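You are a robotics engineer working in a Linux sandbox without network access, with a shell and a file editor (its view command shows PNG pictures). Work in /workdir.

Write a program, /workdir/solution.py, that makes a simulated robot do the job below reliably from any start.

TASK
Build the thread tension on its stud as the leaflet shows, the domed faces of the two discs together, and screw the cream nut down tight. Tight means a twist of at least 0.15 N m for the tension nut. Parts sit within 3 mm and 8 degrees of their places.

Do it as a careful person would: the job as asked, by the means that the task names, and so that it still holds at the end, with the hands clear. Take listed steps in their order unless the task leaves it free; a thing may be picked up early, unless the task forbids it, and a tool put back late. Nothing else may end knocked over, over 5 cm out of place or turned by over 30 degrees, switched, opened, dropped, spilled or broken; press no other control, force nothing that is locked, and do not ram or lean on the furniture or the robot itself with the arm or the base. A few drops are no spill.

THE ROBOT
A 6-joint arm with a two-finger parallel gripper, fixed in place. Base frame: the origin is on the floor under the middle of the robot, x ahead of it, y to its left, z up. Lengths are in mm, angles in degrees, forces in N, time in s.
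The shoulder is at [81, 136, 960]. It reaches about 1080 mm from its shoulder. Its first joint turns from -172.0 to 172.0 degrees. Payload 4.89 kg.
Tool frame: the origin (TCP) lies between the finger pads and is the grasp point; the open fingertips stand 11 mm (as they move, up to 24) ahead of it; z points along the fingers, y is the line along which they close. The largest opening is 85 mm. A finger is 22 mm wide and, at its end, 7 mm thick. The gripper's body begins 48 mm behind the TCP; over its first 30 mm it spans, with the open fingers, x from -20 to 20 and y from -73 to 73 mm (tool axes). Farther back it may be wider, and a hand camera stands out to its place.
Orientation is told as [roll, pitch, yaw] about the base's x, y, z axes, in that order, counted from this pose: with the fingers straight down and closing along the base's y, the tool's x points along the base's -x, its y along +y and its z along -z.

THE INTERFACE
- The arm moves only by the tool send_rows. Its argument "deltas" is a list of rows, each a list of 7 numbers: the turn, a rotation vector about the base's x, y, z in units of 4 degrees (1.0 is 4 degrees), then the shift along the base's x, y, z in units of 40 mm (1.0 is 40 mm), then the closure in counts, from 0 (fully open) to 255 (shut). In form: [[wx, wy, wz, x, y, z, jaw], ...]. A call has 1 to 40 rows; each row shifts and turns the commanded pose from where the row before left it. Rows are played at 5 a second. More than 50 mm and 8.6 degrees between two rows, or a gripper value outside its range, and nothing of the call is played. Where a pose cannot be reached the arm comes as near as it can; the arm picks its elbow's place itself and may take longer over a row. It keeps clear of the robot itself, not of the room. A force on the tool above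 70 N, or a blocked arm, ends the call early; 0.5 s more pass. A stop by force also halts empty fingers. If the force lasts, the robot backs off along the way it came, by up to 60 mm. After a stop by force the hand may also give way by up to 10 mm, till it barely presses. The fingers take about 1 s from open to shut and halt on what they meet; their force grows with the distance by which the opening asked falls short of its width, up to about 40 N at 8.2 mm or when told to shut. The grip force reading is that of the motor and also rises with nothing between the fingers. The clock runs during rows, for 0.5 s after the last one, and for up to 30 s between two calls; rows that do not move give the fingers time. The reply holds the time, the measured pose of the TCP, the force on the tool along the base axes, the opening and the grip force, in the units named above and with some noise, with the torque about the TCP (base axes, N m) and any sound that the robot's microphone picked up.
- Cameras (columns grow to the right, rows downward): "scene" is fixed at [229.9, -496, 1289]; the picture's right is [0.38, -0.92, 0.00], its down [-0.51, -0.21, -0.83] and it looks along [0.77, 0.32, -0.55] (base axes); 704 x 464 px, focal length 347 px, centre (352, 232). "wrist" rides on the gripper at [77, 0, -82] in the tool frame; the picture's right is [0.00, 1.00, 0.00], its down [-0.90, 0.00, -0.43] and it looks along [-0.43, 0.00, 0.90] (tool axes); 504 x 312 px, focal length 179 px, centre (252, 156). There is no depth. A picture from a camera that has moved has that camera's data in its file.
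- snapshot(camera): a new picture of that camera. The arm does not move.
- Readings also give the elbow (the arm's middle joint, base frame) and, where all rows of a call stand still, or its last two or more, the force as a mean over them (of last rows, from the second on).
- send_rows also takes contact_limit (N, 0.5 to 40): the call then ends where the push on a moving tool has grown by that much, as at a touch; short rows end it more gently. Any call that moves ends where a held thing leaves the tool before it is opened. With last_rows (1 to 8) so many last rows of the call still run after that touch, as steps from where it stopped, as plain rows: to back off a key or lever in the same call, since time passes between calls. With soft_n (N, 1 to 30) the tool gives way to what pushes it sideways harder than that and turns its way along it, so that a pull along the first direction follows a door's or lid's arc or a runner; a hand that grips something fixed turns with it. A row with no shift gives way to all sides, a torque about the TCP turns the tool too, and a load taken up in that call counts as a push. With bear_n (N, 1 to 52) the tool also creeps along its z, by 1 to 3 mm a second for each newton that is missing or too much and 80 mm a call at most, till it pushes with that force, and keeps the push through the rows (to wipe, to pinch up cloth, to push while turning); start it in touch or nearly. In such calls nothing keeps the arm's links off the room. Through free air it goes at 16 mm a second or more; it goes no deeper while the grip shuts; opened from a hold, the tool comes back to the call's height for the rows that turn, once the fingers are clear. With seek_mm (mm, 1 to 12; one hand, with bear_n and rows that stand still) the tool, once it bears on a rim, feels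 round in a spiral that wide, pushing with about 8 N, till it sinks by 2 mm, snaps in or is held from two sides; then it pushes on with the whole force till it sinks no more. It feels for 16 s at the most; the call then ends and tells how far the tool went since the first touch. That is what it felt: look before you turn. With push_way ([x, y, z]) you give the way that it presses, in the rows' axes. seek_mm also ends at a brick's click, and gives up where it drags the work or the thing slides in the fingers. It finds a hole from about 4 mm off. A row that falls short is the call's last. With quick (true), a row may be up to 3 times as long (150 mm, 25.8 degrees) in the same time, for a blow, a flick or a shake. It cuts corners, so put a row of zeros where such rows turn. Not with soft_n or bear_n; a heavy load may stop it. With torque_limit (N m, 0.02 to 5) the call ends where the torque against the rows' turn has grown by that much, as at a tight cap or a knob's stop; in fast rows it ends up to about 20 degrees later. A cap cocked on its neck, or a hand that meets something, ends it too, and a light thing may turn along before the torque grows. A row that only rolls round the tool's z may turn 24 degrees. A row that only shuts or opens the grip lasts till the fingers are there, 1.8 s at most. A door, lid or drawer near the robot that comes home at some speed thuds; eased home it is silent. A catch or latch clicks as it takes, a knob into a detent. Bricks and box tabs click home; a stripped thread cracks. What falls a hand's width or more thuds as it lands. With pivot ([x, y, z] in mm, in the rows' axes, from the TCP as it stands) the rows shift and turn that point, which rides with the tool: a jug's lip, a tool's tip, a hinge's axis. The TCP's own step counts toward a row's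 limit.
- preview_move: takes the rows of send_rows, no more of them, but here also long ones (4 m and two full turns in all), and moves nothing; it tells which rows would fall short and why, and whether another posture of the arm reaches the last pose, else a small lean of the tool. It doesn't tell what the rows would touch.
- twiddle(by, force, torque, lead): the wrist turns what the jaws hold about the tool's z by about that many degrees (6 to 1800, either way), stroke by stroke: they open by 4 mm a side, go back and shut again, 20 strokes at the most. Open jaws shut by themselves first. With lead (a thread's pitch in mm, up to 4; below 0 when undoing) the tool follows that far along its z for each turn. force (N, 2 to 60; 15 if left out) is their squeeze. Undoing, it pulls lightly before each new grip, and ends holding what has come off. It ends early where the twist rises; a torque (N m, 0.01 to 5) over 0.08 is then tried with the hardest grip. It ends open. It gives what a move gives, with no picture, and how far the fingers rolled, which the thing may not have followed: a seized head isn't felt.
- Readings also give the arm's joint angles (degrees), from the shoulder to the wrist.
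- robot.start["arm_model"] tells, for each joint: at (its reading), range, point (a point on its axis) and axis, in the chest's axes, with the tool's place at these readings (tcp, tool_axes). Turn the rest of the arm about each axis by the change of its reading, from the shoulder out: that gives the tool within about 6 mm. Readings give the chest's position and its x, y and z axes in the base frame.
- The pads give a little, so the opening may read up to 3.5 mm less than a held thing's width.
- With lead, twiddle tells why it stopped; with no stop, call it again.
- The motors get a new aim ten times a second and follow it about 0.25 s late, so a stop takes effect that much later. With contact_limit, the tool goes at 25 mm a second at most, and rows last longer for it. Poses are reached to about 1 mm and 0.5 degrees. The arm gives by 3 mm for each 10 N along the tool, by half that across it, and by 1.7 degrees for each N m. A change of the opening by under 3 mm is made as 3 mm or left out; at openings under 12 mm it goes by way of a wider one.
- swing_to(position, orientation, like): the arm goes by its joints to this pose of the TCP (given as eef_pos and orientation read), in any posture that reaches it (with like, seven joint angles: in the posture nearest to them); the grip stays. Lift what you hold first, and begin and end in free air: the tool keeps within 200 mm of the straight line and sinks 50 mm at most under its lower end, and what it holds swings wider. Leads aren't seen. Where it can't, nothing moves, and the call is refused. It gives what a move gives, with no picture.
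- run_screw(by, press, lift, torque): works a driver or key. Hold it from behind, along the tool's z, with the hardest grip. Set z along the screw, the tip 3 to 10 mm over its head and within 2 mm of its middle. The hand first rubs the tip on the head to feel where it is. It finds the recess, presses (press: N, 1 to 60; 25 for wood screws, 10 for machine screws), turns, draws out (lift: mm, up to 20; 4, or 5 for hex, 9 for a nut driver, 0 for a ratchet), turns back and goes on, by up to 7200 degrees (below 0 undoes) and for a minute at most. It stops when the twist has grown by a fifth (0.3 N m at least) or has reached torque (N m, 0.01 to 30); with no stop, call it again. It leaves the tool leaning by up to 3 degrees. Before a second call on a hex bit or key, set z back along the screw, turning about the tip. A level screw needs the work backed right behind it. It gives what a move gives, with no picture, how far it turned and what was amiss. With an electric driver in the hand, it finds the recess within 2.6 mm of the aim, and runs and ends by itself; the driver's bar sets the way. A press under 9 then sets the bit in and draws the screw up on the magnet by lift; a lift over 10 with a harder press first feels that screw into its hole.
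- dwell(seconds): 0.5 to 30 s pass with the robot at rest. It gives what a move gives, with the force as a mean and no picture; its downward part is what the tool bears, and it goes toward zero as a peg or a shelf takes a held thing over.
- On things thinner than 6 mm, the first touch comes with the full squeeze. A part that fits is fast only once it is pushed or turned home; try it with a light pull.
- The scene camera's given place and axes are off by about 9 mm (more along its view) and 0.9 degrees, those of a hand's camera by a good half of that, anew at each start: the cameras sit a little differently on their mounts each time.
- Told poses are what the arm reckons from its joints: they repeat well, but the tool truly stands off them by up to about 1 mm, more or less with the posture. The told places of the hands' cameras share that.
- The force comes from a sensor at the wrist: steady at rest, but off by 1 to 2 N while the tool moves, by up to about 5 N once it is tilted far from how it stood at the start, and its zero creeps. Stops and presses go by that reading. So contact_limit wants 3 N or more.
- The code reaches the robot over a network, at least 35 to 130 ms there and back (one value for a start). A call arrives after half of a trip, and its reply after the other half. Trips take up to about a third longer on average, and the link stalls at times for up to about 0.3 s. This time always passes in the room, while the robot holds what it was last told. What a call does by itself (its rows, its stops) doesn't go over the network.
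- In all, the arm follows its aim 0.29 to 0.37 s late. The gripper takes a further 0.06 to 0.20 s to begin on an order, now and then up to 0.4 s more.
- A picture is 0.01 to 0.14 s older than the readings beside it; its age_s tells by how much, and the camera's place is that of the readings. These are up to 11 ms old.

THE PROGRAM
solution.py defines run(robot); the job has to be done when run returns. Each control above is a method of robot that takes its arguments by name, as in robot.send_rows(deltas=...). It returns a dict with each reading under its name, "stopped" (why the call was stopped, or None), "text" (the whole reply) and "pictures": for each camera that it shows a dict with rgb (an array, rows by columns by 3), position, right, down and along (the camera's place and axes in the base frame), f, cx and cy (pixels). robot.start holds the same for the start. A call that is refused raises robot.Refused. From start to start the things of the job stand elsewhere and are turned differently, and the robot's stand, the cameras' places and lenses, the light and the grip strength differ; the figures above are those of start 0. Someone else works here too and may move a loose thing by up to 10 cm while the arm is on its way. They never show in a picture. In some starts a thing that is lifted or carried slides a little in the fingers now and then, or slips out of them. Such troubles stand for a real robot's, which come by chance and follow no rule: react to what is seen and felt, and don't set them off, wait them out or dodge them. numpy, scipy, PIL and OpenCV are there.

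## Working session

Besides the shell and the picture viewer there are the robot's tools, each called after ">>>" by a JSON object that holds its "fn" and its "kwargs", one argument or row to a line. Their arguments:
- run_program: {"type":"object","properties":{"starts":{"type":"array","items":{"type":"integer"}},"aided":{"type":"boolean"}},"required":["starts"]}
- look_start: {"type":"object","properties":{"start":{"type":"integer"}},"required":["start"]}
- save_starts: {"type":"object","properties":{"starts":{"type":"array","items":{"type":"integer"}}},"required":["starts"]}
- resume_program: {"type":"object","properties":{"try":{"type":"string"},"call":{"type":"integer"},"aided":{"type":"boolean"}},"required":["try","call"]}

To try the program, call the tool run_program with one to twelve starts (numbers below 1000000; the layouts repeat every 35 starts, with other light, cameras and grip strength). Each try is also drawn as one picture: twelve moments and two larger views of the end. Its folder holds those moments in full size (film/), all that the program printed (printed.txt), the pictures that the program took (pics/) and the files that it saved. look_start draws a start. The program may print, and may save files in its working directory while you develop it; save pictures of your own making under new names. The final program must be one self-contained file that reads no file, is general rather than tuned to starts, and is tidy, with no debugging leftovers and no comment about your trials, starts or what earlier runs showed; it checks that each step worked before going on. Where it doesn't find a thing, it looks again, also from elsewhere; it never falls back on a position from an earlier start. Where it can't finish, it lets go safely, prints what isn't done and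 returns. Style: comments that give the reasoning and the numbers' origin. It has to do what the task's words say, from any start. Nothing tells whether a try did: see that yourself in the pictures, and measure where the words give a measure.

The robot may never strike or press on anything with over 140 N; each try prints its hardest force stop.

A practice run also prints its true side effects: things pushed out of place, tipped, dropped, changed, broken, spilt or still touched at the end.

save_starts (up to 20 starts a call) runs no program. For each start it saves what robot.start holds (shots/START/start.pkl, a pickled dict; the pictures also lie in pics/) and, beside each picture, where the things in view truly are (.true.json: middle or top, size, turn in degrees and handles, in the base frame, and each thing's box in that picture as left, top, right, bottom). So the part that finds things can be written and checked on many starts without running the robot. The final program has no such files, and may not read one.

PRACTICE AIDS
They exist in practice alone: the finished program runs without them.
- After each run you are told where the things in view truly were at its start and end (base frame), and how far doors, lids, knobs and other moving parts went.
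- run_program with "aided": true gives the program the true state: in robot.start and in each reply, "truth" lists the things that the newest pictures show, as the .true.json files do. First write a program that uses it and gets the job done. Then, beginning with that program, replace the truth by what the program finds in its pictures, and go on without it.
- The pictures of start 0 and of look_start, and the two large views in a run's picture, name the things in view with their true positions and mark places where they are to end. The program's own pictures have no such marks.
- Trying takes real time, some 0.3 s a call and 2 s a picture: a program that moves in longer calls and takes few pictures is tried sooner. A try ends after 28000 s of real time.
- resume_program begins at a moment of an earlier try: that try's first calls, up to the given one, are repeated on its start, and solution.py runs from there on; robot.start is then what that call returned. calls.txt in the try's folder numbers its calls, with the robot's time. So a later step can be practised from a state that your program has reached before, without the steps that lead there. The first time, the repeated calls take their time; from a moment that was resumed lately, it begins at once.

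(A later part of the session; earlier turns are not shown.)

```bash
        return max(placed(self.housing, grid(150, 10)), key=lambda point: room(point) - apart(point, self.housing) / 50)


def clearance(obstacles, place, yaw, pitch, opening):
    """The gap between the hand and the nearest of the balls; below zero if they overlap."""
    local = (obstacles[:, None, :3] - place) @ rotation(yaw, pitch)
    boxes = hand_boxes(opening)
    outside = np.maximum(boxes[:, 0] - local, local - boxes[:, 1])
    gaps = np.linalg.norm(np.maximum(outside, 0), axis=2) + np.minimum(outside.max(2), 0)
    return (gaps - obstacles[:, 3:]).min(initial=100)


# ---------------------------------------------------------------- the job

LEAN = 30.0     # Leaning the hand toward the robot brings the far board within reach and the camera over the part.
INWARD = 150.0  # The yaw for that, from the bearing; the last joint ends short of 180.
TWIST = 0.25    # N m: the 0.15 asked for, with a margin for the torque sensor and for friction at the pads.
TRIES = 6

Way = namedtuple('Way', 'cost place yaw pitch')  # A pose of the tool; the cost is counted in degrees of turning.


class Job:
    def __init__(self, robot):
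        self.robot = robot
        self.arm = Arm(robot)
        self.mount = np.zeros(6)
        self.kit = None
        self.stations = []     # Where the first pictures of the kit were taken from,
        self.first_views = []  # and those pictures.
        self.hold = None       # The held part's middle, in the tool's axes,
        self.hold_pitch = 0.0  # and the pitch at which it was taken.
        self.bad_yaws = []     # At which the present part could not be gripped.
        self.fitted = 0

    # ------------------------------------------------------------ looking

    def snap(self):
        return View(self.robot.snapshot(camera='wrist')['pictures']['wrist'], self.mount)

    def look_at(self, target, yaw, pitch, level):
        """Takes a picture with the TCP at a level and the target just clear of the fingers, or as near as can be."""
        arm, axes = self.arm, rotation(yaw, pitch)
        sight, camera = axes @ [-0.3, 0, 0.95], axes @ CAMERA
        place = np.r_[target[:2], BENCH] + sight / sight[2] * (level + camera[2]) - camera
        while not arm.reaches(place, yaw, pitch) and apart(place, arm.pillar) > 450:
            place[:2] -= 0.03 * (place[:2] - arm.pillar)
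        arm.travel(place, yaw, pitch, opening=85)
        return self.snap()

    def sightings(self):
        """Yields rough poses of the near and the far board: looks where they seem to be, then all round."""
        arm = self.arm
        score, near, far = max((spot_kit(View(picture), arm.pillar) for picture in self.robot.start['pictures'].values()),
                               key=lambda found: found[0])
        likely = [arm.bearing((near + far) / 2)] if score > 0.6 else []
        for bearing in likely + [0, -50, -100, -25, 25, 50, 100]:
            start = arm.bearing(arm.place)
            # Round the pillar in steps of 30 degrees, 100 mm above the leaflet's top.
            for k in np.linspace(0, 1, int(abs(bearing - start) // 30) + 2):
                now = start + k * (bearing - start)
                arm.move(np.r_[arm.pillar, BENCH + 360] + turn(now) @ [480, 0, 0],
                         arm.yaw + k * (now - arm.yaw), -15 * k, rest=2 * (k == 1))
            score, near, far = spot_kit(self.snap(), arm.pillar)
            if score > 1.0:
                yield near, far

    def survey(self):
        """Measures the kit to about a millimetre.

        The camera sits some 5 mm off its told place. Pictures from several heights and yaws tell that error from
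        the things' places, since it turns with the hand and they don't.
        """
        for near, far in self.sightings():
            middle = (near + far) / 2
            bearing = self.arm.bearing(middle)
            self.stations = [(middle, bearing, 0, 260),
                             ((middle + far) / 2, bearing, -5, 170),
                             ((middle + near) / 2, bearing + 70, 10, 170),
                             (middle, bearing + 110, 20, 200),
                             ((middle + far) / 2, bearing + INWARD, LEAN, 170)]
            self.first_views = [self.look_at(*station) for station in self.stations]
            self.kit = self.measure(self.first_views, near, far)
            if self.kit:
                self.mount = self.first_views[0].mount
                return
        raise Trouble('the peg boards and the housing were not found')

    def measure(self, views, near, far):
        """The kit as the views show it, or None if its outlines or colours don't fit."""
        found = [match(views, PEG_BOARD, guess, 30, np.arange(0, 90, 5.0), 3.0) for guess in (near, far)]
        if not all(found):
            return None
        poses, _ = adjust(views, [PEG_BOARD] * 2, [poses[0] for poses in found], (8, 5), calibrate=True)
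        # The boards are nearly square and alike: only their parts tell which is which, and which way round.
        named = min(([orient_board(views, pose, [part for part in PARTS if part.board == board])
                      for board, pose in enumerate(order)] for order in (poses, poses[::-1])),
                    key=lambda pair: pair[0][0] + pair[1][0])
        poses, _ = adjust(views, [PEG_BOARD] * 2, [pose for _, pose in named], (6, 4, 2.5), calibrate=True)
        housing = spot_housing(views[:3], (near + far) / 2)
        if housing is None or max(miss for miss, _ in named) > 0.25:
            return None
        (*boards, housing), share = adjust(views, [PEG_BOARD, PEG_BOARD, HOUSING], [*poses, housing], calibrate=True)
        if wrapped(self.arm.bearing(housing) - housing[2]) < 0:
            housing[2] += 180
        # Fingers and the picture's border hide up to half of an outline; a wrong fit meets far less of it.
        return Kit(boards, housing) if share.min() > 0.4 else None

    def relocate(self, part):
        """Finds the part's board again, which someone may have moved by up to 100 mm."""
        kit, before = self.kit, self.kit.boards[part.board]
        parts = [other for other in kit.waiting + [part] if other.board == part.board]
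        for side, pitch, level in ((INWARD, LEAN, 200), (110, 20, 260), (40, 10, 260)):
            view = self.look_at(before, self.arm.bearing(before) + side, pitch, level)
            for guess in match([view], PEG_BOARD, before, 140, np.arange(0, 90, 7.5), 5.0)[:3]:
                (pose,), _ = adjust([view], [PEG_BOARD], [guess])
                twist = wrapped(pose[2] - before[2], 90)
                if apart(pose, before) < 5 and abs(twist) < 3:
                    miss, pose[2] = 0, before[2] + twist
                else:
                    miss, pose = orient_board([view], pose, parts)
                (pose,), (share,) = adjust([view], [PEG_BOARD], [pose], (3, 2))
                if share > 0.5 and miss < 0.3 and apart(pose, kit.boards[1 - part.board]) > 100:
                    kit.boards[part.board] = pose
                    return
        raise Mishap('its board was not found again')

    def search(self, part):
        """Looks for the part off its peg, as something new since the first pictures; gives a Fit or None."""
        kit, old = self.kit, self.first_views
        new = [self.look_at(*station) for station in self.stations[::-1]][::-1]
        known = ([rims(other, kit.on_peg(other)) for other in PARTS if other not in kit.waiting]
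                 + [rims(other, kit.on_stud(other, other.seat)) for other in PARTS[:self.fitted]])
        taken = [kit.housing] + [kit.on_peg(other) for other in kit.waiting]
        surface = placed(kit.housing, grid(450, 2.5)).reshape(361, 361, 3)
        surface[..., 2] = kit.ground(surface) + part.height / 2
        found = []
        for guess in spot_changes(old, new, known, surface, part.diameter)[:6]:
            for fit in fit_flat(new, part, guess, 9), fit_tilted(new, part, guess, 9):
                # An outline that was there before is something else's.
                gain = fit.score - best_shift(old, part, fit.centre, fit.axis, grid(1, 1)).score
                if min(apart(fit.centre, place) for place in taken) > 15 and tint_miss(new, part, *fit[1:]) < 0.35:
                    found.append(fit._replace(score=gain))
            if found and best_fit(found).score > 0.4:
                break
        # The faintest part, a disc on the grey bench, gains about 0.4; shadows and glints gain up to 0.2.
        return self.inspect(part, best_fit(found).centre) if found and best_fit(found).score > 0.25 else None

    def inspect(self, part, guess):
        """Tells from three sides how a loose part lies."""
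        bearing = self.arm.bearing(guess)
        views = [self.look_at(guess, bearing + side, pitch, CARRY - BENCH)
                 for side, pitch in ((-50, -20), (50, -20), (INWARD, LEAN))]
        lying = np.r_[guess[:2], self.kit.ground(guess) + part.height / 2]
        axes = (UP, -UP) if part is SPRING else (UP,)
        if part in DISCS and not right_way_up(views[-1], part, fit_flat(views, part, lying, 6).centre):
            axes = (-UP,)
        flat = best_fit(fit_flat(views, part, lying, 6, axis) for axis in axes)
        tilted = fit_tilted(views, part, guess, 6)
        # With two more unknowns the tilted fit always scores a little higher, by up to 0.08 on a flat part.
        return flat if flat.score > tilted.score - 0.09 else tilted

    def sees_on_stud(self, part):
        """Whether the part is the topmost on the stud; the hand is to be about over it."""
        level = TIP - 1 if part is NUT else part.seat
        return likeness(self.snap(), part, self.kit.on_stud(part, level))[0] > 0.3

    # ------------------------------------------------------------ taking and leaving

    def choose(self, ways, opening, target, least=-np.inf):
        """The cheapest way that the arm reaches, low down and at carrying height, with a gap of at least least.

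        A gap under 10 mm costs a little and one under 2 mm, which is what the measurements are good for, a lot.
        """
        obstacles = self.kit.obstacles()
        obstacles = obstacles[apart(obstacles.T, target) > 6]  # The part's own peg or stud goes between the fingers.
        ranked = []
        for way in ways:
            low = (way.place + rotation(way.yaw, way.pitch) @ lowest_corner(way.pitch, opening))[2]
            gap = clearance(obstacles[obstacles[:, 2] + obstacles[:, 3] > low - 1], *way[1:], opening)
            if gap >= least:
                ranked.append(way._replace(cost=way.cost + 5 * max(0, 10 - gap) + 50 * max(0, 2 - gap)))
        for way in sorted(ranked, key=lambda way: way.cost):
            if all(self.arm.reaches(place, way.yaw, way.pitch) for place in (way.place, np.r_[way.place[:2], CARRY])):
                return way
        return None

    def way_to(self, part, centre, height, yaw, pitch, cost=0):
        """The way to grip a part with the fingertips' lowest corner under its middle, at a height."""
        place = np.r_[centre[:2], height] - rotation(yaw, pitch) @ lowest_corner(pitch, part.width)
        failed = sum(abs(wrapped(yaw - bad, 180)) < 25 for bad in self.bad_yaws)
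        return Way(cost + 150 * failed + abs(yaw - self.arm.bearing(centre) - INWARD) / 4, place, yaw, pitch)

    def grip(self, part, centre, way, opening, on_ground=False):
        """Comes down from above the part and shuts the fingers; false if something was in their way.

        A part on the ground offers a rim of as little as 2 mm, so there the fingertips feel for the ground first.
        """
        arm = self.arm
        advance = fingertips(part.width) - fingertips(opening)
        arm.move(way.place + 14 * UP, way.yaw, way.pitch, step=10, rest=1, contact_limit=6)
        if on_ground:
            arm.move(way.place - (advance + 1.5) * UP, step=1, rest=1, contact_limit=3)
        else:
            arm.move(way.place, step=7, rest=1, contact_limit=6)
        if arm.place[2] > way.place[2] + 2:
            return False
        arm.settle(np.r_[way.place[:2], arm.place[2] + advance] if on_ground else way.place)
        arm.shut()
        self.hold, self.hold_pitch = arm.axes.T @ (centre - arm.place), way.pitch
        return True

    def lift(self, part, centre, way, opening, on_ground=False, upright=True):
        """Grips a part and lifts it, gently for the 12 mm that a peg is long."""
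        arm = self.arm
        gripped = self.grip(part, centre, way, opening, on_ground)
        if not gripped or not (abs(arm.width - part.width) < 2.5 if upright else arm.width > 2):
            self.bad_yaws.append(way.yaw)
            raise Mishap('it could not be gripped')
        arm.held_width = arm.width
        if not arm.move(arm.place + 12 * UP, step=3, contact_limit=15):
            raise Mishap('it would not come up')
        arm.rise()

    def take(self, part):
        """Takes the part from its peg; false if the peg is bare."""
        arm, kit, opening = self.arm, self.kit, part.diameter + 14
        for board_seen in False, True:
            centre = kit.on_peg(part)
            # As deep as the board allows, so that a part that slides stays in. The rims have ten flats, set
            # like the board, and a part that is taken by two of them does not roll in the fingers.
            height = BENCH + PEG_BOARD.top + 1
            yaws = [(yaw, 0) for yaw in arm.yaws(centre, kit.boards[part.board][2], 36)]
            yaws += [(yaw, 20) for yaw in arm.yaws(centre, 0, 10)]
            way = self.choose([self.way_to(part, centre, height, yaw, pitch, cost + 10 * (pitch - LEAN))
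                               for yaw, cost in yaws for pitch in (LEAN, 45)], opening, centre)
            if way is None:
                raise Trouble(f'the {part.name} is out of reach')
            arm.travel(way.place + 35 * UP, way.yaw, way.pitch, opening)
            view = self.snap()
            score, seen = likeness(view, part, centre)
            # Once the board is known to be there, a faint sign is enough: the grip's width has the last word.
            if score > (0.15 if board_seen else 0.3):
                if part in DISCS and not right_way_up(view, part, seen):
                    raise Trouble(f'the {part.name} is the wrong way up on its peg')
                shift = (seen - centre) / 2  # The board's outline and the part's are about equally good guides.
                self.lift(part, centre + shift, way._replace(place=way.place + shift), opening)
                return True
            if not board_seen:
                self.relocate(part)
        return False

    def fetch(self, part):
        """Takes the part from wherever it fell, once it is right way up; false if it is nowhere to be seen."""
        for _ in range(TRIES):
            fit = self.search(part)
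            if fit is None:
                return False
            axis = fit.axis if part in ONE_WAY_UP or fit.axis[2] > 0 else -fit.axis
            tilt = np.degrees(np.arccos(np.clip(axis[2], -1, 1)))
            if tilt > 60 and self.turn_over(part, fit.centre, axis, tilt):
                continue
            # A propped disc hides which face is up. It is laid flat first, as is anything that leans.
            upright = tilt == 0 or tilt < 12 and part not in DISCS
            self.pick_up(part, fit.centre, axis, upright)
            if upright:
                return True
            self.set_down(self.arm.yaw + self.kit.front - heading(axis), self.hold_pitch)  # Its top to the front.
        raise Mishap('it would not come right way up')

    def pick_up(self, part, centre, axis, upright):
        """Takes a loose part as it lies: from straight above if in reach, and as low down as there is room."""
        arm, opening = self.arm, part.diameter + 10
        points = rims(part, centre, axis)[:, 2]
        ground = min(points.min(), centre[2] - part.height / 2)
        heights = [(ground, 0)] + [(z, cost) for z, cost in ((centre[2] - 2, 60), (points.max() - 5, 120)) if z > ground + 3]
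        yaws = arm.yaws(centre, 0, 10) if abs(axis[2]) > 0.97 else arm.yaws(centre, heading(axis), 90)
        way = self.choose([self.way_to(part, centre, height, yaw, pitch, cost + 2 * pitch)
                           for height, cost in heights for yaw in yaws for pitch in (0, LEAN, 45)], opening, centre)
        if way is None:
            raise Trouble(f'the {part.name} lies out of reach')
        arm.travel(way.place + 35 * UP, way.yaw, way.pitch, opening)
        self.lift(part, centre, way, opening, part.height < 6 and abs(axis[2]) > 0.97, upright)

    def turn_over(self, part, centre, axis, tilt):
        """Takes a part with the hand leaning one way and leaves it leaning the other; false if there is no room.

        The camera limits the lean to 40 degrees on its side, the gripper's body to 68 on the other. That stands
        up a part that is on its side, and takes a disc that is upside down far enough to topple onto its face.
        """
        arm, opening = self.arm, part.diameter + 10
        swing = min(tilt, 108)
        pitch = -swing * 40 / 108
        step = 10 if tilt > 160 else 360 if part in ONE_WAY_UP else 180
        ground = self.kit.ground(centre)
        ways = [self.way_to(part, centre, ground, yaw, pitch, abs(wrapped(yaw + 180 - self.kit.front)))
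                for yaw in arm.yaws(centre, heading(axis) + 180, step)
                if abs(wrapped(yaw + 180 - self.kit.front)) < 100]  # Never toward the leaflet.
        way = self.choose(ways, opening, centre, least=2)
        if way is None or rims(part, centre, axis)[:, 2].min() > ground + 4:
            return False
        arm.travel(way.place + 35 * UP, way.yaw, way.pitch, opening)
        self.lift(part, centre, way, opening, part.height < 6, upright=False)
        self.set_down(self.kit.front, pitch + swing)
        return True

    def set_down(self, yaw, pitch):
        """Leaves what is held on a free spot of the bench, at about the given yaw."""
        arm, spot, opening = self.arm, self.kit.free_spot(), self.arm.width + 14
        ways = []
        for near in arm.yaws(spot, yaw, 10):
            axes = rotation(near, pitch)
            place = spot - axes @ self.hold
            place[2] = BENCH + 1.5 - (axes @ lowest_corner(pitch, arm.width))[2]
            ways += [Way(abs(wrapped(near - yaw)) + 10 * up, place + up * UP, near, pitch) for up in (0, 6, 12, 24)]
        way = self.choose(ways, opening, spot)
        if way is None:
            raise Trouble('no free spot on the bench is within reach')
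        arm.travel(way.place + 25 * UP, way.yaw, way.pitch)
        arm.move(way.place, step=3, rest=1, contact_limit=3)
        arm.open()
        arm.rise()

    def let_go(self):
        """Empties the hand and lifts it clear. Low down the fingers just open, as they may be round the stud."""
        arm = self.arm
        if arm.jaw == SHUT and arm.width > 2 and arm.place[2] > CARRY - 10:
            arm.held_width = 0.0
            self.set_down(arm.yaw, self.hold_pitch)
        elif arm.jaw == SHUT:
            arm.open()
        arm.rise()

    # ------------------------------------------------------------ at the stud

    def thread(self, part):
        """Puts the held part on the stud and lets it slide to its seat."""
        arm, pitch, tip = self.arm, self.hold_pitch, self.kit.on_stud(part, TIP)
        ways = [Way(abs(yaw - arm.bearing(tip) - INWARD), tip - rotation(yaw, pitch) @ self.hold, yaw, pitch)
                for yaw in arm.yaws(tip, arm.bearing(tip), 10)]
        way = self.choose(ways, arm.width + 14, tip)
        if way is None:
            raise Trouble('the stud is out of reach')
        # The part may have slid in the fingers, by up to 7 mm. A touch on the tip, beside the hole, tells its
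        # height; the touch is made toward a finger, where it cannot tip the part.
        aside = way.place + 2.5 * turn(way.yaw)[:, 1]
        arm.travel(aside + 14 * UP, way.yaw, pitch)
        arm.move(aside - 8 * UP, step=1, contact_limit=3)
        arm.send([STILL] * 2)
        at_tip = np.r_[way.place[:2], arm.place[2]]
        arm.move(arm.place + 2.5 * UP)
        arm.settle(at_tip + 2.5 * UP)
        level, home = self.feel_down(part, TIP, at_tip[2] - TIP)
        if not home and level > TIP - 4:
            arm.rise()
            raise Mishap('it did not go onto the stud')
        arm.open()
        if not home:  # Held askew, it jams on the stud; once free it hangs straight.
            self.ease_down(part)
        arm.rise()

    def feel_down(self, part, level, datum):
        """Works the held part down the stud; its underside is at the TCP's height less datum.

        Gives the level reached and whether that is far enough: past the shoulder, as the fingers reach below
        the part and end on the stack, or else near the seat. The nut sinks by 1 mm only, into its thread.
        """
        goal = TIP - 0.5 if part is NUT else max(SHOULDER - 1.5, part.seat + 4)
        for attempt in range(4):
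            reach = 2 if level < TIP - 2 else 6 if attempt else 3
            self.arm.send([STILL] * 10, bear_n=3, seek_mm=reach, push_way=[0, 0, -1])
            level = self.arm.place[2] - datum
            if level < goal:
                break
        return level, level < goal

    def ease_down(self, part):
        """Feels for a part that hangs on the stud's shoulder and, if it is there, works it down."""
        if part.seat > SHOULDER:
            return
        arm, centre, opening = self.arm, self.kit.on_stud(part, SHOULDER), part.diameter + 14
        way = self.choose([self.way_to(part, centre, BENCH + SHOULDER, yaw, 0) for yaw in arm.yaws(centre, 0, 10)],
                          opening, centre)
        if way is None:
            raise Trouble('the stud is out of reach')
        arm.travel(way.place + 35 * UP, way.yaw, way.pitch, opening)
        if not self.grip(part, centre, way, opening):
            raise Mishap('it is stuck on the stud')
        caught = abs(arm.width - part.width) < 2.5
        if caught and not self.feel_down(part, SHOULDER, arm.place[2] - SHOULDER)[1]:
            raise Mishap('it is stuck on the stud')
        arm.open()
        arm.rise()

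    def tighten(self):
        """Screws the nut down until the wrist feels the twist, and checks by touch that it lies on the stop washer."""
        arm = self.arm
        # The pads then cover the whole nut, on the tip and on its seat, and pass outside the parts below it.
        grip = placed(self.kit.housing, [0, 0, TIP + 17])
        arm.travel(grip + 25 * UP, arm.bearing(grip) - 10, 0, opening=NUT.diameter + 15)
        if not arm.move(grip, step=8, rest=1, contact_limit=6):
            raise Mishap('the fingers did not pass round it')
        arm.settle(grip)
        stop = None
        for _ in range(5):  # Two turns a call; the nut has 6 mm to go.
            arm.reading = self.robot.twiddle(by=720, force=15, torque=TWIST, lead=PITCH)
            arm.jaw, stop = closure(arm.width), arm.reading['stopped']
            if stop:
                break
            arm.move([*grip[:2], arm.place[2]], arm.yaw, 0, rest=1)
        arm.move(grip + 25 * UP, step=10)
        if 'torque asked for' not in (stop or ''):
            raise Mishap(f'it did not come tight ({stop or "it turns freely"})')
        top = placed(self.kit.housing, [0, 0, NUT.seat + NUT.height + fingertips(0)])
        arm.shut()
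        arm.move(top + 9 * UP, rest=1)
        arm.move(top - 3 * UP, step=1, contact_limit=3)
        miss = arm.place[2] - top[2]
        arm.rise()
        if abs(miss) > 2:
            raise Mishap(f'it came tight {miss:+.1f} mm from its seat')

    # ------------------------------------------------------------ the whole

    def fit(self, part):
        """Gets one part to its place, from wherever each mishap leaves it."""
        self.kit.waiting.remove(part)
        self.bad_yaws, threaded = [], False
        for _ in range(TRIES):
            try:
                if self.take(part) or self.fetch(part):
                    self.thread(part)
                    threaded = True
                    if not self.sees_on_stud(part):
                        raise Mishap('it is not to be seen on the stud')
                else:  # Neither on its peg nor loose: it may be on the stud already.
                    stud = self.kit.housing
                    self.look_at(stud, self.arm.bearing(stud) + INWARD, LEAN, CARRY - BENCH)
                    if not (threaded or self.sees_on_stud(part)):
                        raise Mishap('it is nowhere to be seen')
                    self.ease_down(part)
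                if part is NUT:
                    self.tighten()
                return
            except Mishap as mishap:
                print(f'The {part.name}: {mishap}.')
                self.let_go()
        raise Trouble(f'the {part.name} could not be fitted in {TRIES} tries')

    def work(self):
        self.survey()
        for part in PARTS:
            self.fit(part)
            self.fitted += 1
        self.arm.move(self.arm.place + 60 * UP)


def run(robot):
    job = Job(robot)
    try:
        job.work()
        print('All eight parts are on the stud and the nut is tight.')
    except (Trouble, Mishap, robot.Refused) as trouble:
        left = ', '.join(part.name for part in PARTS[job.fitted:])
        print(f'Stopped: {trouble}. Not fitted: {left or "nothing"}.')
        try:
            job.let_go()
        except (Trouble, Mishap, robot.Refused) as trouble:
            print(f'The hand could not be lifted clear: {trouble}.')
E
cat > dev/debug.py <<'E'


# ---- development only ----
import pickle, sys
np.set_printoptions(precision=2, suppress=True, linewidth=250)
LOG = open('log.txt', 'w')
DBG = {'n': 0}
def fmt(x):
    if isinstance(x, Part): return x.name.replace(' ', '_')
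    if isinstance(x, View): return 'view'
    if isinstance(x, (float, np.floating)): return '%.2f' % x
    if isinstance(x, np.ndarray): return ' '.join(str(x.ravel()).split())
    if isinstance(x, (tuple, list)): return '(' + ', '.join(fmt(y) for y in x[:6]) + ')'
    return str(x)
def note(*a):
    print(*[fmt(x) for x in a], file=LOG, flush=True)
def show(tag):
    l = DBG['job'].arm.reading
    note('  >', tag, l['time'], l['eef_pos'], l['orientation'], 'F', l.get('mean force', l['force']), 'w', l['gripper_width'], l['grip_force'], (l['stopped'] or '')[:90], l.get('sound', ''))
_init, _send = Job.__init__, Arm.send
def init(self, robot):
    _init(self, robot); DBG['job'] = self
def snap(self):
    tag = sys._getframe(1).f_code.co_name
    r = self.robot.snapshot(camera='wrist')
    DBG['truth'] = r.get('truth'); DBG['n'] += 1; DBG['tag'] = '%03d_%s' % (DBG['n'], tag)
    r['arm'] = {k: v for k, v in self.arm.reading.items() if k not in ('pictures', 'truth')}
    r['job'] = dict(mount=self.mount, boards=self.kit and list(self.kit.boards), housing=self.kit and self.kit.housing, done=self.fitted)
    pickle.dump(r, open(DBG['tag'] + '.pkl', 'wb'))
    return View(r['pictures']['wrist'], self.mount)
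def send(self, rows, **k):
    try: ok = _send(self, rows, **k)
    except Mishap as m:
        show('MISHAP'); raise
    if not ok or self.reading.get('sound'): show('seek' if 'seek_mm' in k else 'STOP')
    return ok
Job.__init__, Job.snap, Arm.send = init, snap, send
def true_of(part):
    return [(np.array(t['centre']), t['tilt']) for t in DBG.get('truth') or [] if t['name'].split()[-1] in part.name and (t['name'] == part.name or 'disc' in part.name)]
def logged(name, args=True, truth=False):
    f = getattr(Job, name)
    def g(self, *a, **k):
        try: r = f(self, *a, **k)
        except Exception as e:
            note(name, 'RAISED', repr(e)[:100]); raise
        note(name, *(a if args else ()), '->', r, *(['truth', DBG['tag'], true_of(a[0])] if truth else []))
        return r
    setattr(Job, name, g)
for n in ('fit', 'take', 'fetch', 'feel_down', 'ease_down', 'turn_over', 'set_down', 'relocate', 'tighten', 'grip', 'let_go'): logged(n)
for n in ('search', 'inspect', 'sees_on_stud'): logged(n, truth=True)
logged('choose', False)
_like, _adjust, _shut = likeness, adjust, Arm.shut
def likeness(v, p, g):
    r = _like(v, p, g); note('likeness', p, r[0], r[1] - g); return r
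def adjust(views, shapes, *a, **k):
    r = _adjust(views, shapes, *a, **k)
    if len(shapes) == 3: note('survey', r, views[0].mount)
    return r
def shut(self):
    _shut(self); show('shut')
Arm.shut = shut
E
cat > dev/build.py <<'E'
import sys,pickle,ast,numpy as np
names=('head','vis','rim','arm','task')+(() if 'final' in sys.argv else ('debug',))
src=''.join(open(f'/workdir/dev/{n}.py').read() for n in names)
for a in sys.argv[1:]:
    if a=='final': continue
    if a.endswith('.pkl'):
        j=pickle.load(open(a,'rb'))['job']
        src+=f"""
def survey(self):
    self.mount=np.array({j['mount'].tolist()})
    self.kit=Kit([np.array({j['boards'][0].tolist()}),np.array({j['boards'][1].tolist()})],np.array({j['housing'].tolist()}))
    self.fitted={j['done']}; self.kit.waiting=list(PARTS[self.fitted:])
    self.arm.jaw=SHUT if self.arm.reading['grip_force']>10 else closure(self.arm.width)
Job.survey=survey
def work(self):
    self.survey()
    for part in PARTS[self.fitted:]:
        self.fit(part); self.fitted+=1
Job.work=work
_ai=Arm.__init__
def ai(self,robot):
    if 'arm_model' not in robot.start: robot.start['arm_model']={pickle.load(open('/workdir/shots/0/start.pkl','rb'))['arm_model']}
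    _ai(self,robot)
Arm.__init__=ai
"""
    else: src+='\n'+open(a).read()
ast.parse(src); open('/workdir/solution.py','w').write(src)
E
cat > dev/load.py <<'E'
import sys,glob,pickle,time; sys.path.insert(0,'/workdir/dev')
exec(''.join(open(f'/workdir/dev/{n}.py').read() for n in ('head','vis','rim','arm','task')))
from PIL import Image
def zoom(v,P,half,size=400,raw=None,pts=None):
    c=v.project(np.array(P,float)); d=np.linalg.norm(np.array(P)-v.camera()[0]); h=half*v.focal/d*1.0
    s=size/(2*h); M=np.array([[s,0,size/2-s*c[0]],[0,s,size/2-s*c[1]]])
    im=cv2.warpAffine(raw,M,(size,size),flags=cv2.INTER_CUBIC)
    for col,q in (pts or []):
        for p in np.reshape(q,(-1,2)):
            cv2.circle(im,tuple(int(round(16*t)) for t in M@[p[0],p[1],1]),16,col,-1,cv2.LINE_AA,4)
    return im
def sheet(ims,cols,out):
    while len(ims)%cols: ims.append(ims[0]*0)
    Image.fromarray(np.vstack([np.hstack(ims[i:i+cols]) for i in range(0,len(ims),cols)])).save(out)
np.set_printoptions(precision=2,suppress=True,linewidth=200)
def rec(f):
    r=pickle.load(open(f,'rb')); return r,View(r['pictures']['wrist'],r['job']['mount'])
def fake_job(start):
    return Job(type('R',(),{'start':pickle.load(open(f'/workdir/shots/{start%35}/start.pkl','rb'))}))
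E
cat > dev/t19.py <<'E'
exec(open('/workdir/dev/load.py').read())
from multiprocessing import Pool
cv2.setNumThreads(1)
def one(d):
    R=[rec(f) for f in sorted(glob.glob(d+'/0[1-6]_*.pkl'))]
    views=[v for r,v in R[1:]]
    job=fake_job(int(d.split('start')[1]))
    sc,a,b=spot_kit(R[0][1],job.arm.pillar)
    k=job.kit=job.measure(views,a,b)
    if k is None: return d+' NONE'
    T={t['name']:t for r,_ in R for t in r['truth']}
    e=[apart(k.on_peg(p),T[p.name]['centre']) for p in PARTS if p.name in T]
    sp=k.free_spot(); ob=k.obstacles()
    s='%s err %.1f spot %s room %.0f front(boards) %s'%(d[5:],max(e),(turn(k.housing[2]).T@(sp-placed(k.housing,[0,0,0])))[:2],np.min(apart(ob.T,sp)-ob[:,3]),[int((turn(k.housing[2]).T@(placed(b,[0,0,0])-placed(k.housing,[0,0,0])))[1]) for b in k.boards])
    # is turning possible at the spot?
    c=sp+2*UP; p=UPPER_DISC
    w=job.choose([job.way_to(p,c,BENCH,y,-40,abs(wrapped(y+180-k.front))) for y in job.arm.yaws(c,0,10) if abs(wrapped(y+180-k.front))<100],38,c,2)
    s+=' pick '+('%.0f'%wrapped(w.yaw+180-k.front) if w else 'NONE')
    job.hold=lowest_corner(-40,26.4)
    ways=[]
    for near in job.arm.yaws(sp,k.front,10):
        axes=rotation(near,68); place=sp-axes@job.hold; place[2]=BENCH+1.5-(axes@lowest_corner(68,26.4))[2]
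        ways+=[Way(abs(wrapped(near-k.front))+10*up,place+up*UP,near,68) for up in (0,6,12,24)]
    w=job.choose(ways,40,sp)
    s+=' put '+('%.0f z%.0f cost %.0f'%(wrapped(w.yaw-k.front),w.place[2]-BENCH,w.cost) if w else 'NONE')
    return s
with Pool(2) as p:
    for l in p.imap(one,sorted(glob.glob('runs/01[478]*'))): print(l)
E
python3 dev/t19.py
```

```text
014_start10 err 1.6 spot [-20. -80.] room 54 front(boards) [-80, -62] pick -0 put 0 z21 cost 0
014_start11 err 2.5 spot [-20. -80.] room 54 front(boards) [-53, -15] pick 0 put 0 z21 cost 0
014_start2 err 0.8 spot [ -0. -80.] room 52 front(boards) [-28, -78] pick -0 put 0 z21 cost 0
014_start21 err 1.2 spot [  0. -80.] room 54 front(boards) [-55, -12] pick 5 put 0 z21 cost 0
014_start26 err 1.9 spot [  0. -80.] room 54 front(boards) [-85, -40] pick -0 put 0 z21 cost 0
014_start32 err 0.7 spot [ -0. -80.] room 54 front(boards) [-64, -77] pick -0 put 0 z21 cost 0
014_start4 err 1.8 spot [ -0. -80.] room 50 front(boards) [-69, -84] pick -0 put 0 z21 cost 0
014_start5 err 1.4 spot [  0. -80.] room 52 front(boards) [-27, -85] pick -0 put 10 z21 cost 10
014_start6 err 1.3 spot [ -0. -80.] room 54 front(boards) [-28, -57] pick 0 put 0 z21 cost 0
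014_start7 err 1.5 spot [ -0. -70.] room 44 front(boards) [5, -54] pick -0 put 0 z21 cost 0
014_start8 err 0.9 spot [-50. -80.] room 55 front(boards) [-108, -59] pick -0 put 0 z21 cost 10
014_start9 err 0.9 spot [  0. -80.] room 54 front(boards) [-96, -38] pick 0 put 0 z21 cost 0
017_start12 err 1.2 spot [ -0. -80.] room 54 front(boards) [-88, -9] pick -0 put 0 z21 cost 0
017_start13 err 1.1 spot [ 30. -80.] room 51 front(boards) [-5, -90] pick 0 put 0 z21 cost 0
017_start14 err 1.2 spot [ 30. -90.] room 51 front(boards) [-74, -98] pick -0 put 0 z21 cost 3
017_start15 err 0.9 spot [ -20. -130.] room 49 front(boards) [-84, -70] pick 0 put 0 z21 cost 0
017_start16 err 1.2 spot [ -0. -80.] room 54 front(boards) [-78, -51] pick 0 put 0 z21 cost 0
017_start17 err 0.6 spot [  0. -80.] room 54 front(boards) [-72, -5] pick 0 put 0 z21 cost 0
017_start18 err 0.9 spot [-70. -70.] room 49 front(boards) [-19, -33] pick -0 put 0 z21 cost 0
017_start19 err 1.8 spot [  0. -80.] room 54 front(boards) [-62, -40] pick 0 put 0 z21 cost 0
017_start20 err 1.2 spot [-30. -90.] room 47 front(boards) [-80, -18] pick -0 put 0 z21 cost 0
017_start22 err 1.1 spot [ -0. -80.] room 54 front(boards) [-88, -22] pick -0 put 0 z21 cost 0
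017_start23 err 1.6 spot [-80. -60.] room 50 front(boards) [-111, -40] pick -0 put 0 z21 cost 18
017_start24 err 1.2 spot [  0. -80.] room 54 front(boards) [-86, -74] pick -0 put 0 z21 cost 0
018_start23 err 1.5 spot [-80. -60.] room 50 front(boards) [-111, -40] pick -0 put 0 z21 cost 18
018_start25 err 1.4 spot [  0. -80.] room 54 front(boards) [-61, -25] pick -0 put 0 z21 cost 0
018_start27 err 1.0 spot [ -0. -80.] room 54 front(boards) [-23, -63] pick -0 put 0 z21 cost 0
018_start28 err 1.4 spot [ -0. -80.] room 54 front(boards) [-81, -28] pick -0 put 0 z21 cost 0
018_start29 err 0.5 spot [  0. -80.] room 54 front(boards) [-70, -84] pick 0 put 0 z21 cost 0
018_start30 err 0.6 spot [  0. -80.] room 54 front(boards) [-96, -51] pick 0 put 0 z21 cost 0
```

```bash
cd /workdir && ls dev runs | head -80 && wc -l dev/{head,vis,rim,arm,task,debug}.py && cat dev/build.py && cat dev/head.py
```

```text
dev:
arm.py
build.py
build.sh
cam0.py
cands.pkl
crop.py
data.py
debug.py
drops.py
head.py
lib0.py
lib1.py
load.py
m1.png
m2.png
mont.py
old
ov.py
ov0.png
ov1.png
ov2.png
ov3.png
rim.py
sum.py
t1.py
t10.py
t11.py
t12.py
t13.py
t14.py
t15.py
t16.py
t17.py
t18.py
t19.py
t2.py
t3.py
t4.py
t5.py
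t6.py
t7.py
t8.py
t9.py
task.py
vis.py
x1.py
x2.py
x3.py
zoom.py

runs:
002_start1
004_start0
005_start0
006_start0
007_start0
008_start0
009_start0
010_start0
011_start0
012_start0
012_start1
012_start10
012_start11
012_start2
012_start3
012_start4
012_start5
012_start6
012_start7
012_start8
012_start9
013_start1
013_start3
014_start10
014_start11
014_start2
014_start21
014_start26
  106 dev/head.py
  260 dev/vis.py
  138 dev/rim.py
  168 dev/arm.py
  524 dev/task.py
   61 dev/debug.py
 1257 total
import sys,pickle,ast,numpy as np
names=('head','vis','rim','arm','task')+(() if 'final' in sys.argv else ('debug',))
src=''.join(open(f'/workdir/dev/{n}.py').read() for n in names)
for a in sys.argv[1:]:
    if a=='final': continue
    if a.endswith('.pkl'):
        j=pickle.load(open(a,'rb'))['job']
        src+=f"""
def survey(self):
    self.mount=np.array({j['mount'].tolist()})
    self.kit=Kit([np.array({j['boards'][0].tolist()}),np.array({j['boards'][1].tolist()})],np.array({j['housing'].tolist()}))
    self.fitted={j['done']}; self.kit.waiting=list(PARTS[self.fitted:])
    self.arm.jaw=SHUT if self.arm.reading['grip_force']>10 else closure(self.arm.width)
Job.survey=survey
def work(self):
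    self.survey()
    for part in PARTS[self.fitted:]:
        self.fit(part); self.fitted+=1
Job.work=work
_ai=Arm.__init__
def ai(self,robot):
    if 'arm_model' not in robot.start: robot.start['arm_model']={pickle.load(open('/workdir/shots/0/start.pkl','rb'))['arm_model']}
    _ai(self,robot)
Arm.__init__=ai
"""
    else: src+='\n'+open(a).read()
ast.parse(src); open('/workdir/solution.py','w').write(src)
"""Builds the thread tension: eight parts go from their pegs onto the stud, and the nut is screwed down.

The hand camera finds the two peg boards and the housing, and is calibrated on their outlines. Each part is then
taken from its peg and felt onto the stud. A part that falls is looked for, turned right way up and taken again.

Lengths are in mm and angles in degrees. A level is a height above the bench. A pose is (x, y, yaw) on the bench.
"""
from collections import namedtuple
from functools import cached_property

import cv2
import numpy as np
from scipy import ndimage
from scipy.optimize import least_squares
from scipy.spatial.transform import Rotation

# ---------------------------------------------------------------- the kit, as measured

BENCH = 740.0    # Height of the bench top.
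PEG = 24.0       # Level at which a part rests on its peg.
SHOULDER = 70.0  # Level where the stud's shank ends and its thinner thread begins; a part can catch there.
TIP = 86.0       # Level of the stud's tip.
PITCH = 1.0      # Of the thread.
UP = np.array([0.0, 0, 1])

# board, peg: which board a part waits on, and where on it.
# profile:    its outline, as (height above its middle, radius), when it is right way up.
# width:      the opening that the jaws read when they hold it; the pads give by about a millimetre.
# seat:       the level of its underside on the stud: the plate at 31 plus the parts below it.
# tint:       log(green / red), log(green / blue) and log(brightness) of its face, the bench being about (0, 0, 0).
# gloss:      how far glare can wash that tint toward white.
Part = namedtuple('Part', 'name board peg diameter height profile width seat tint gloss')
PARTS = BARREL, FELT, LOWER_DISC, UPPER_DISC, RELEASE, SPRING, STOP, NUT = (  # In the leaflet's order.
    Part('check spring barrel', 0, (28, -30), 22, 12, ((-6, 11), (6, 11)), 20.8, 31, (0, 0, -1.2), 0.5),
    Part('felt washer', 1, (-28, 30), 28, 4, ((-2, 14), (2, 14)), 26.4, 43, (-0.8, 0.04, -0.35), 0.3),
    Part('disc with its dome up', 0, (28, 30), 28, 4, ((-2, 13.6), (0, 13.6)), 26.4, 47, (0, 0, -0.6), 1),
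    Part('disc with its dome down', 1, (-28, -30), 28, 4, ((0, 14), (2, 14)), 26.4, 51, (0, 0, -0.6), 1),
    Part('release washer', 0, (-28, -30), 21, 4, ((-2, 10.5), (2, 10.5)), 20.0, 55, (-0.25, 0.95, -0.4), 1),
    Part('cone spring', 1, (28, -30), 20, 16, ((-8, 9.7), (0, 8), (8, 4.6)), 18.4, 59, (-0.04, 0, -0.5), 1),
    Part('stop washer', 0, (-28, 30), 18, 4, ((-2, 9), (2, 9)), 17.3, 75, (0.2, -0.47, -0.6), 0.3),
    Part('tension nut', 1, (28, 30), 25, 12, ((-6, 12.3), (6, 12.3)), 24.3, 79, (-0.05, 0.25, -0.1), 0.8),
)
DISCS = LOWER_DISC, UPPER_DISC
ONE_WAY_UP = LOWER_DISC, UPPER_DISC, SPRING  # The other parts are alike on both faces.


class Mishap(Exception):
    """A step went wrong and can be tried again."""


class Trouble(Exception):
    """The job cannot be finished."""


# ---------------------------------------------------------------- geometry

def turn(degrees):
    """The rotation about the vertical."""
    c, s = np.cos(np.radians(degrees)), np.sin(np.radians(degrees))
    return np.array([[c, -s, 0], [s, c, 0], [0, 0, 1.0]])


def wrapped(degrees, period=360):
    return (degrees + period / 2) % period - period / 2


def heading(vector):
    return np.degrees(np.arctan2(vector[1], vector[0]))


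def apart(a, b):
    """The distance between two points as seen from above."""
    return np.hypot(a[0] - b[0], a[1] - b[1])


def ramp(value, low, high):
    return np.clip((value - low) / (high - low), 0, 1)


def placed(pose, points):
    """Points of a thing that stands on the bench, in the base frame."""
    return np.asarray(points, float) @ turn(pose[2]).T + [pose[0], pose[1], BENCH]


def grid(reach, cell, heights=(0,)):
    """Points in a square round the origin."""
    ticks = np.arange(-reach, reach + cell / 2, cell)
    return np.stack(np.meshgrid(ticks, ticks, heights), -1).reshape(-1, 3).astype(float)


def circle(axis, count):
    """Unit vectors evenly round an axis."""
    across = np.cross(axis, [0.6, 0.8, 0.01])
    across /= np.linalg.norm(across)
    angles = np.linspace(0, 2 * np.pi, count, endpoint=False)[:, None]
    return np.cos(angles) * across + np.sin(angles) * np.cross(axis, across)


def cone(axis, degrees, count):
    """Unit vectors evenly round an axis, at an angle from it."""
    return list(np.cos(np.radians(degrees)) * axis + np.sin(np.radians(degrees)) * circle(axis, count))


def rims(part, centre, axis=UP):
    """Points on the circles that bound a part; its axis points to the face that belongs on top."""
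    return np.vstack([centre + up * axis + radius * circle(axis, 36) for up, radius in part.profile])
```

```bash
cd /workdir && cat dev/arm.py dev/debug.py
```

```text
# ---------------------------------------------------------------- the arm

SHUT = 255.0          # Every grip is the full one: the parts are hard, and the pads hold them at two points only.
CARRY = BENCH + 133   # With the TCP this high, the fingertips pass 10 mm over the nut on the stud's tip.
CAMERA = np.array([77.0, 0, -82])  # In the tool's axes.
STILL = np.zeros(6)


def rotation(yaw, pitch, roll=0.0):
    """The tool's axes, as columns, for an orientation as the robot tells it.

    With a pitch above zero the hand leans toward the yaw's direction and the camera is on its upper side.
    """
    return Rotation.from_euler('xyz', [roll, pitch, yaw], degrees=True).as_matrix() @ np.diag([-1.0, 1, -1])


def turn_between(before, after):
    return np.degrees(Rotation.from_matrix(after @ before.T).as_rotvec())


def closure(opening):
    """The counts that give an opening; the table was read off the empty gripper."""
    return float(np.interp(opening, [0, 24.8, 38.7, 52, 85], [255, 180, 140, 100, 0]))


def fingertips(opening):
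    """How far the fingertips stand ahead of the TCP: they swing forward as they shut."""
    return np.interp(opening, [0, 25, 39, 85], [24, 23.7, 22.3, 11])


def lowest_corner(pitch, opening):
    """The fingertips' lowest point, in the tool's axes; a finger is 22 mm wide."""
    return np.array([-11 * np.sign(pitch), 0, fingertips(opening)])


def hand_boxes(opening):
    """Boxes (low corner, high corner) in the tool's axes round the fingers, knuckles, body, wrist and camera."""
    fingers, knuckles, body = opening / 2 + 8, opening / 2 + 25, 40 + 0.39 * opening
    return np.array([[(-11, -fingers, -15), (11, fingers, fingertips(opening))],
                     [(-14, -knuckles, -48), (14, knuckles, -15)],
                     [(-20, -body, -78), (20, body, -48)],
                     [(-40, -40, -200), (40, 40, -78)],
                     [(40, -25, -115), (100, 25, -72)]])


class Arm:
    def __init__(self, robot):
        self.robot = robot
        self.reading = robot.start
        self.model = robot.start['arm_model']
        self.chest = np.array(robot.start['chest position'])
        self.pillar = (self.chest + self.model['point'][0])[:2]  # The first joint's axis.
        self.jaw = 0.0
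        self.held_width = 0.0  # The opening at which a part is held, or 0.

    @property
    def place(self):
        return np.array(self.reading['eef_pos'], float)

    @property
    def axes(self):
        roll, pitch, yaw = self.reading['orientation']
        return rotation(yaw, pitch, roll)

    @property
    def pitch(self):
        return self.reading['orientation'][1]

    @property
    def yaw(self):
        """The yaw, counted on past 180 degrees as the wrist winds up."""
        joints = self.reading['joint angles']
        wound = joints[0] - joints[-1]
        return wound + wrapped(self.reading['orientation'][2] - wound)

    @property
    def width(self):
        return self.reading['gripper_width']

    def bearing(self, point):
        return heading(point[:2] - self.pillar)

    def yaws(self, point, start, step):
        """The yaws start + k * step that the wrist may be able to take at a point."""
        yaws = start % step + np.arange(-360, 360, step)
        return yaws[abs(yaws - self.bearing(point)) <= 180]

    def send(self, rows, **limits):
        """Plays rows of (turn in degrees, shift in mm); false if one of the limits ended them."""
        deltas = [[*map(float, np.divide(row, [4, 4, 4, 40, 40, 40])), self.jaw] for row in rows]
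        for first in range(0, len(deltas), 40):
            self.reading = self.robot.send_rows(deltas=deltas[first:first + 40], **limits)
            if self.width < self.held_width - 3.5:  # Rolling off a flat changes the opening by less.
                self.held_width = 0.0
                raise Mishap('it slipped out of the fingers')
            if self.reading['stopped']:
                if not limits:
                    raise Mishap(self.reading['stopped'])
                return False
        return True

    def move(self, place, yaw=None, pitch=None, step=40.0, rest=0, **limits):
        """Goes in a straight line. The yaw runs evenly, not the shortest way, which the wrist may not have."""
        shift = np.asarray(place, float) - self.place
        count = int(np.linalg.norm(shift) // step) + 1
        turns = np.zeros((count, 3))
        if yaw is not None:
            start, end = [self.yaw, self.pitch, self.reading['orientation'][0]], [yaw, pitch, 0]
            count = max(count, int(np.linalg.norm(np.subtract(end, start)) // 8) + 1)  # A row may turn 8.6 degrees.
            axes = [rotation(*angles) for angles in np.linspace(start, end, count + 1)]
            turns = [turn_between(a, b) for a, b in zip(axes, axes[1:])]
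        return self.send([np.r_[spin, shift / count] for spin in turns] + [STILL] * rest, **limits)

    def rise(self):
        if self.place[2] < CARRY - 3:
            self.move([*self.place[:2], CARRY], step=30)

    def travel(self, place, yaw, pitch, opening=None):
        """Goes up, across above the kit and down, and comes to rest; the opening changes on the way across."""
        self.rise()
        if opening is not None:
            self.jaw = closure(opening)
        if place[2] < CARRY:
            self.move([*place[:2], CARRY], yaw, pitch)
        self.move(place, yaw, pitch, rest=2)

    def settle(self, place):
        """Takes out what a move left over: the joints stick by about half a millimetre."""
        for _ in range(3):
            if apart(place, self.place) < 0.5 and abs(place[2] - self.place[2]) < 0.8:
                break
            self.move(place, rest=1)

    def shut(self):
        self.jaw = SHUT
        self.send([STILL] * 4)

    def open(self):
        """Lets go, by 7 mm a side: more might meet what stands beside the fingers."""
        self.jaw, self.held_width = closure(self.width + 14), 0.0
        self.send([STILL] * 2)

    def reaches(self, place, yaw, pitch):
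        """Whether the joints can give a pose with 4 degrees to spare, by damped least squares on the arm's model."""
        model, goal = self.model, rotation(yaw, pitch)
        angles = np.array(model['at'], float)
        angles[0] += self.bearing(place) - self.bearing(self.chest + model['tcp'])
        angles[-1] = angles[0] - yaw
        for _ in range(30):
            spin, shift, screws = np.eye(3), self.chest, []
            for axis, point, change in zip(model['axis'], model['point'], angles - model['at']):
                axis, point = spin @ axis, spin @ point + shift
                joint = Rotation.from_rotvec(np.radians(change) * axis).as_matrix()
                spin, shift = joint @ spin, joint @ (shift - point) + point
                screws.append((axis, point))
            tcp = spin @ model['tcp'] + shift
            miss = np.r_[place - tcp, 5 * turn_between(spin @ np.transpose(model['tool_axes']), goal)]  # 5 mm a degree.
            if np.linalg.norm(miss) < 0.5:
                low, high = np.transpose(model['range'])
                spare = np.minimum(angles - low, high - angles)
                spare[3] -= 12  # A nearly straight elbow follows badly.
                return spare[high > low].min() > 4
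            rates = np.array([np.r_[np.radians(np.cross(axis, tcp - point)), 5 * axis] for axis, point in screws]).T
            change = rates.T @ np.linalg.solve(rates @ rates.T + 0.05 * np.eye(6), miss)
            angles += change / max(1, abs(change).max() / 20)
        return False


# ---- development only ----
import pickle, sys
np.set_printoptions(precision=2, suppress=True, linewidth=250)
LOG = open('log.txt', 'w')
DBG = {'n': 0}
def fmt(x):
    if isinstance(x, Part): return x.name.replace(' ', '_')
    if isinstance(x, View): return 'view'
    if isinstance(x, (float, np.floating)): return '%.2f' % x
    if isinstance(x, np.ndarray): return ' '.join(str(x.ravel()).split())
    if isinstance(x, (tuple, list)): return '(' + ', '.join(fmt(y) for y in x[:6]) + ')'
    return str(x)
def note(*a):
    print(*[fmt(x) for x in a], file=LOG, flush=True)
def show(tag):
    l = DBG['job'].arm.reading
    note('  >', tag, l['time'], l['eef_pos'], l['orientation'], 'F', l.get('mean force', l['force']), 'w', l['gripper_width'], l['grip_force'], (l['stopped'] or '')[:90], l.get('sound', ''))
_init, _send = Job.__init__, Arm.send
def init(self, robot):
    _init(self, robot); DBG['job'] = self
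def snap(self):
    tag = sys._getframe(1).f_code.co_name
    r = self.robot.snapshot(camera='wrist')
    DBG['truth'] = r.get('truth'); DBG['n'] += 1; DBG['tag'] = '%03d_%s' % (DBG['n'], tag)
    r['arm'] = {k: v for k, v in self.arm.reading.items() if k not in ('pictures', 'truth')}
    r['job'] = dict(mount=self.mount, boards=self.kit and list(self.kit.boards), housing=self.kit and self.kit.housing, done=self.fitted)
    pickle.dump(r, open(DBG['tag'] + '.pkl', 'wb'))
    return View(r['pictures']['wrist'], self.mount)
def send(self, rows, **k):
    try: ok = _send(self, rows, **k)
    except Mishap as m:
        show('MISHAP'); raise
    if not ok or self.reading.get('sound'): show('seek' if 'seek_mm' in k else 'STOP')
    return ok
Job.__init__, Job.snap, Arm.send = init, snap, send
def true_of(part):
    return [(np.array(t['centre']), t['tilt']) for t in DBG.get('truth') or [] if t['name'].split()[-1] in part.name and (t['name'] == part.name or 'disc' in part.name)]
def logged(name, args=True, truth=False):
    f = getattr(Job, name)
    def g(self, *a, **k):
        try: r = f(self, *a, **k)
        except Exception as e:
            note(name, 'RAISED', repr(e)[:100]); raise
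        note(name, *(a if args else ()), '->', r, *(['truth', DBG['tag'], true_of(a[0])] if truth else []))
        return r
    setattr(Job, name, g)
for n in ('fit', 'take', 'fetch', 'feel_down', 'ease_down', 'turn_over', 'set_down', 'relocate', 'tighten', 'grip', 'let_go'): logged(n)
for n in ('search', 'inspect', 'sees_on_stud'): logged(n, truth=True)
logged('choose', False)
_like, _adjust, _shut = likeness, adjust, Arm.shut
def likeness(v, p, g):
    r = _like(v, p, g); note('likeness', p, r[0], r[1] - g); return r
def adjust(views, shapes, *a, **k):
    r = _adjust(views, shapes, *a, **k)
    if len(shapes) == 3: note('survey', r, views[0].mount)
    return r
def shut(self):
    _shut(self); show('shut')
Arm.shut = shut
```

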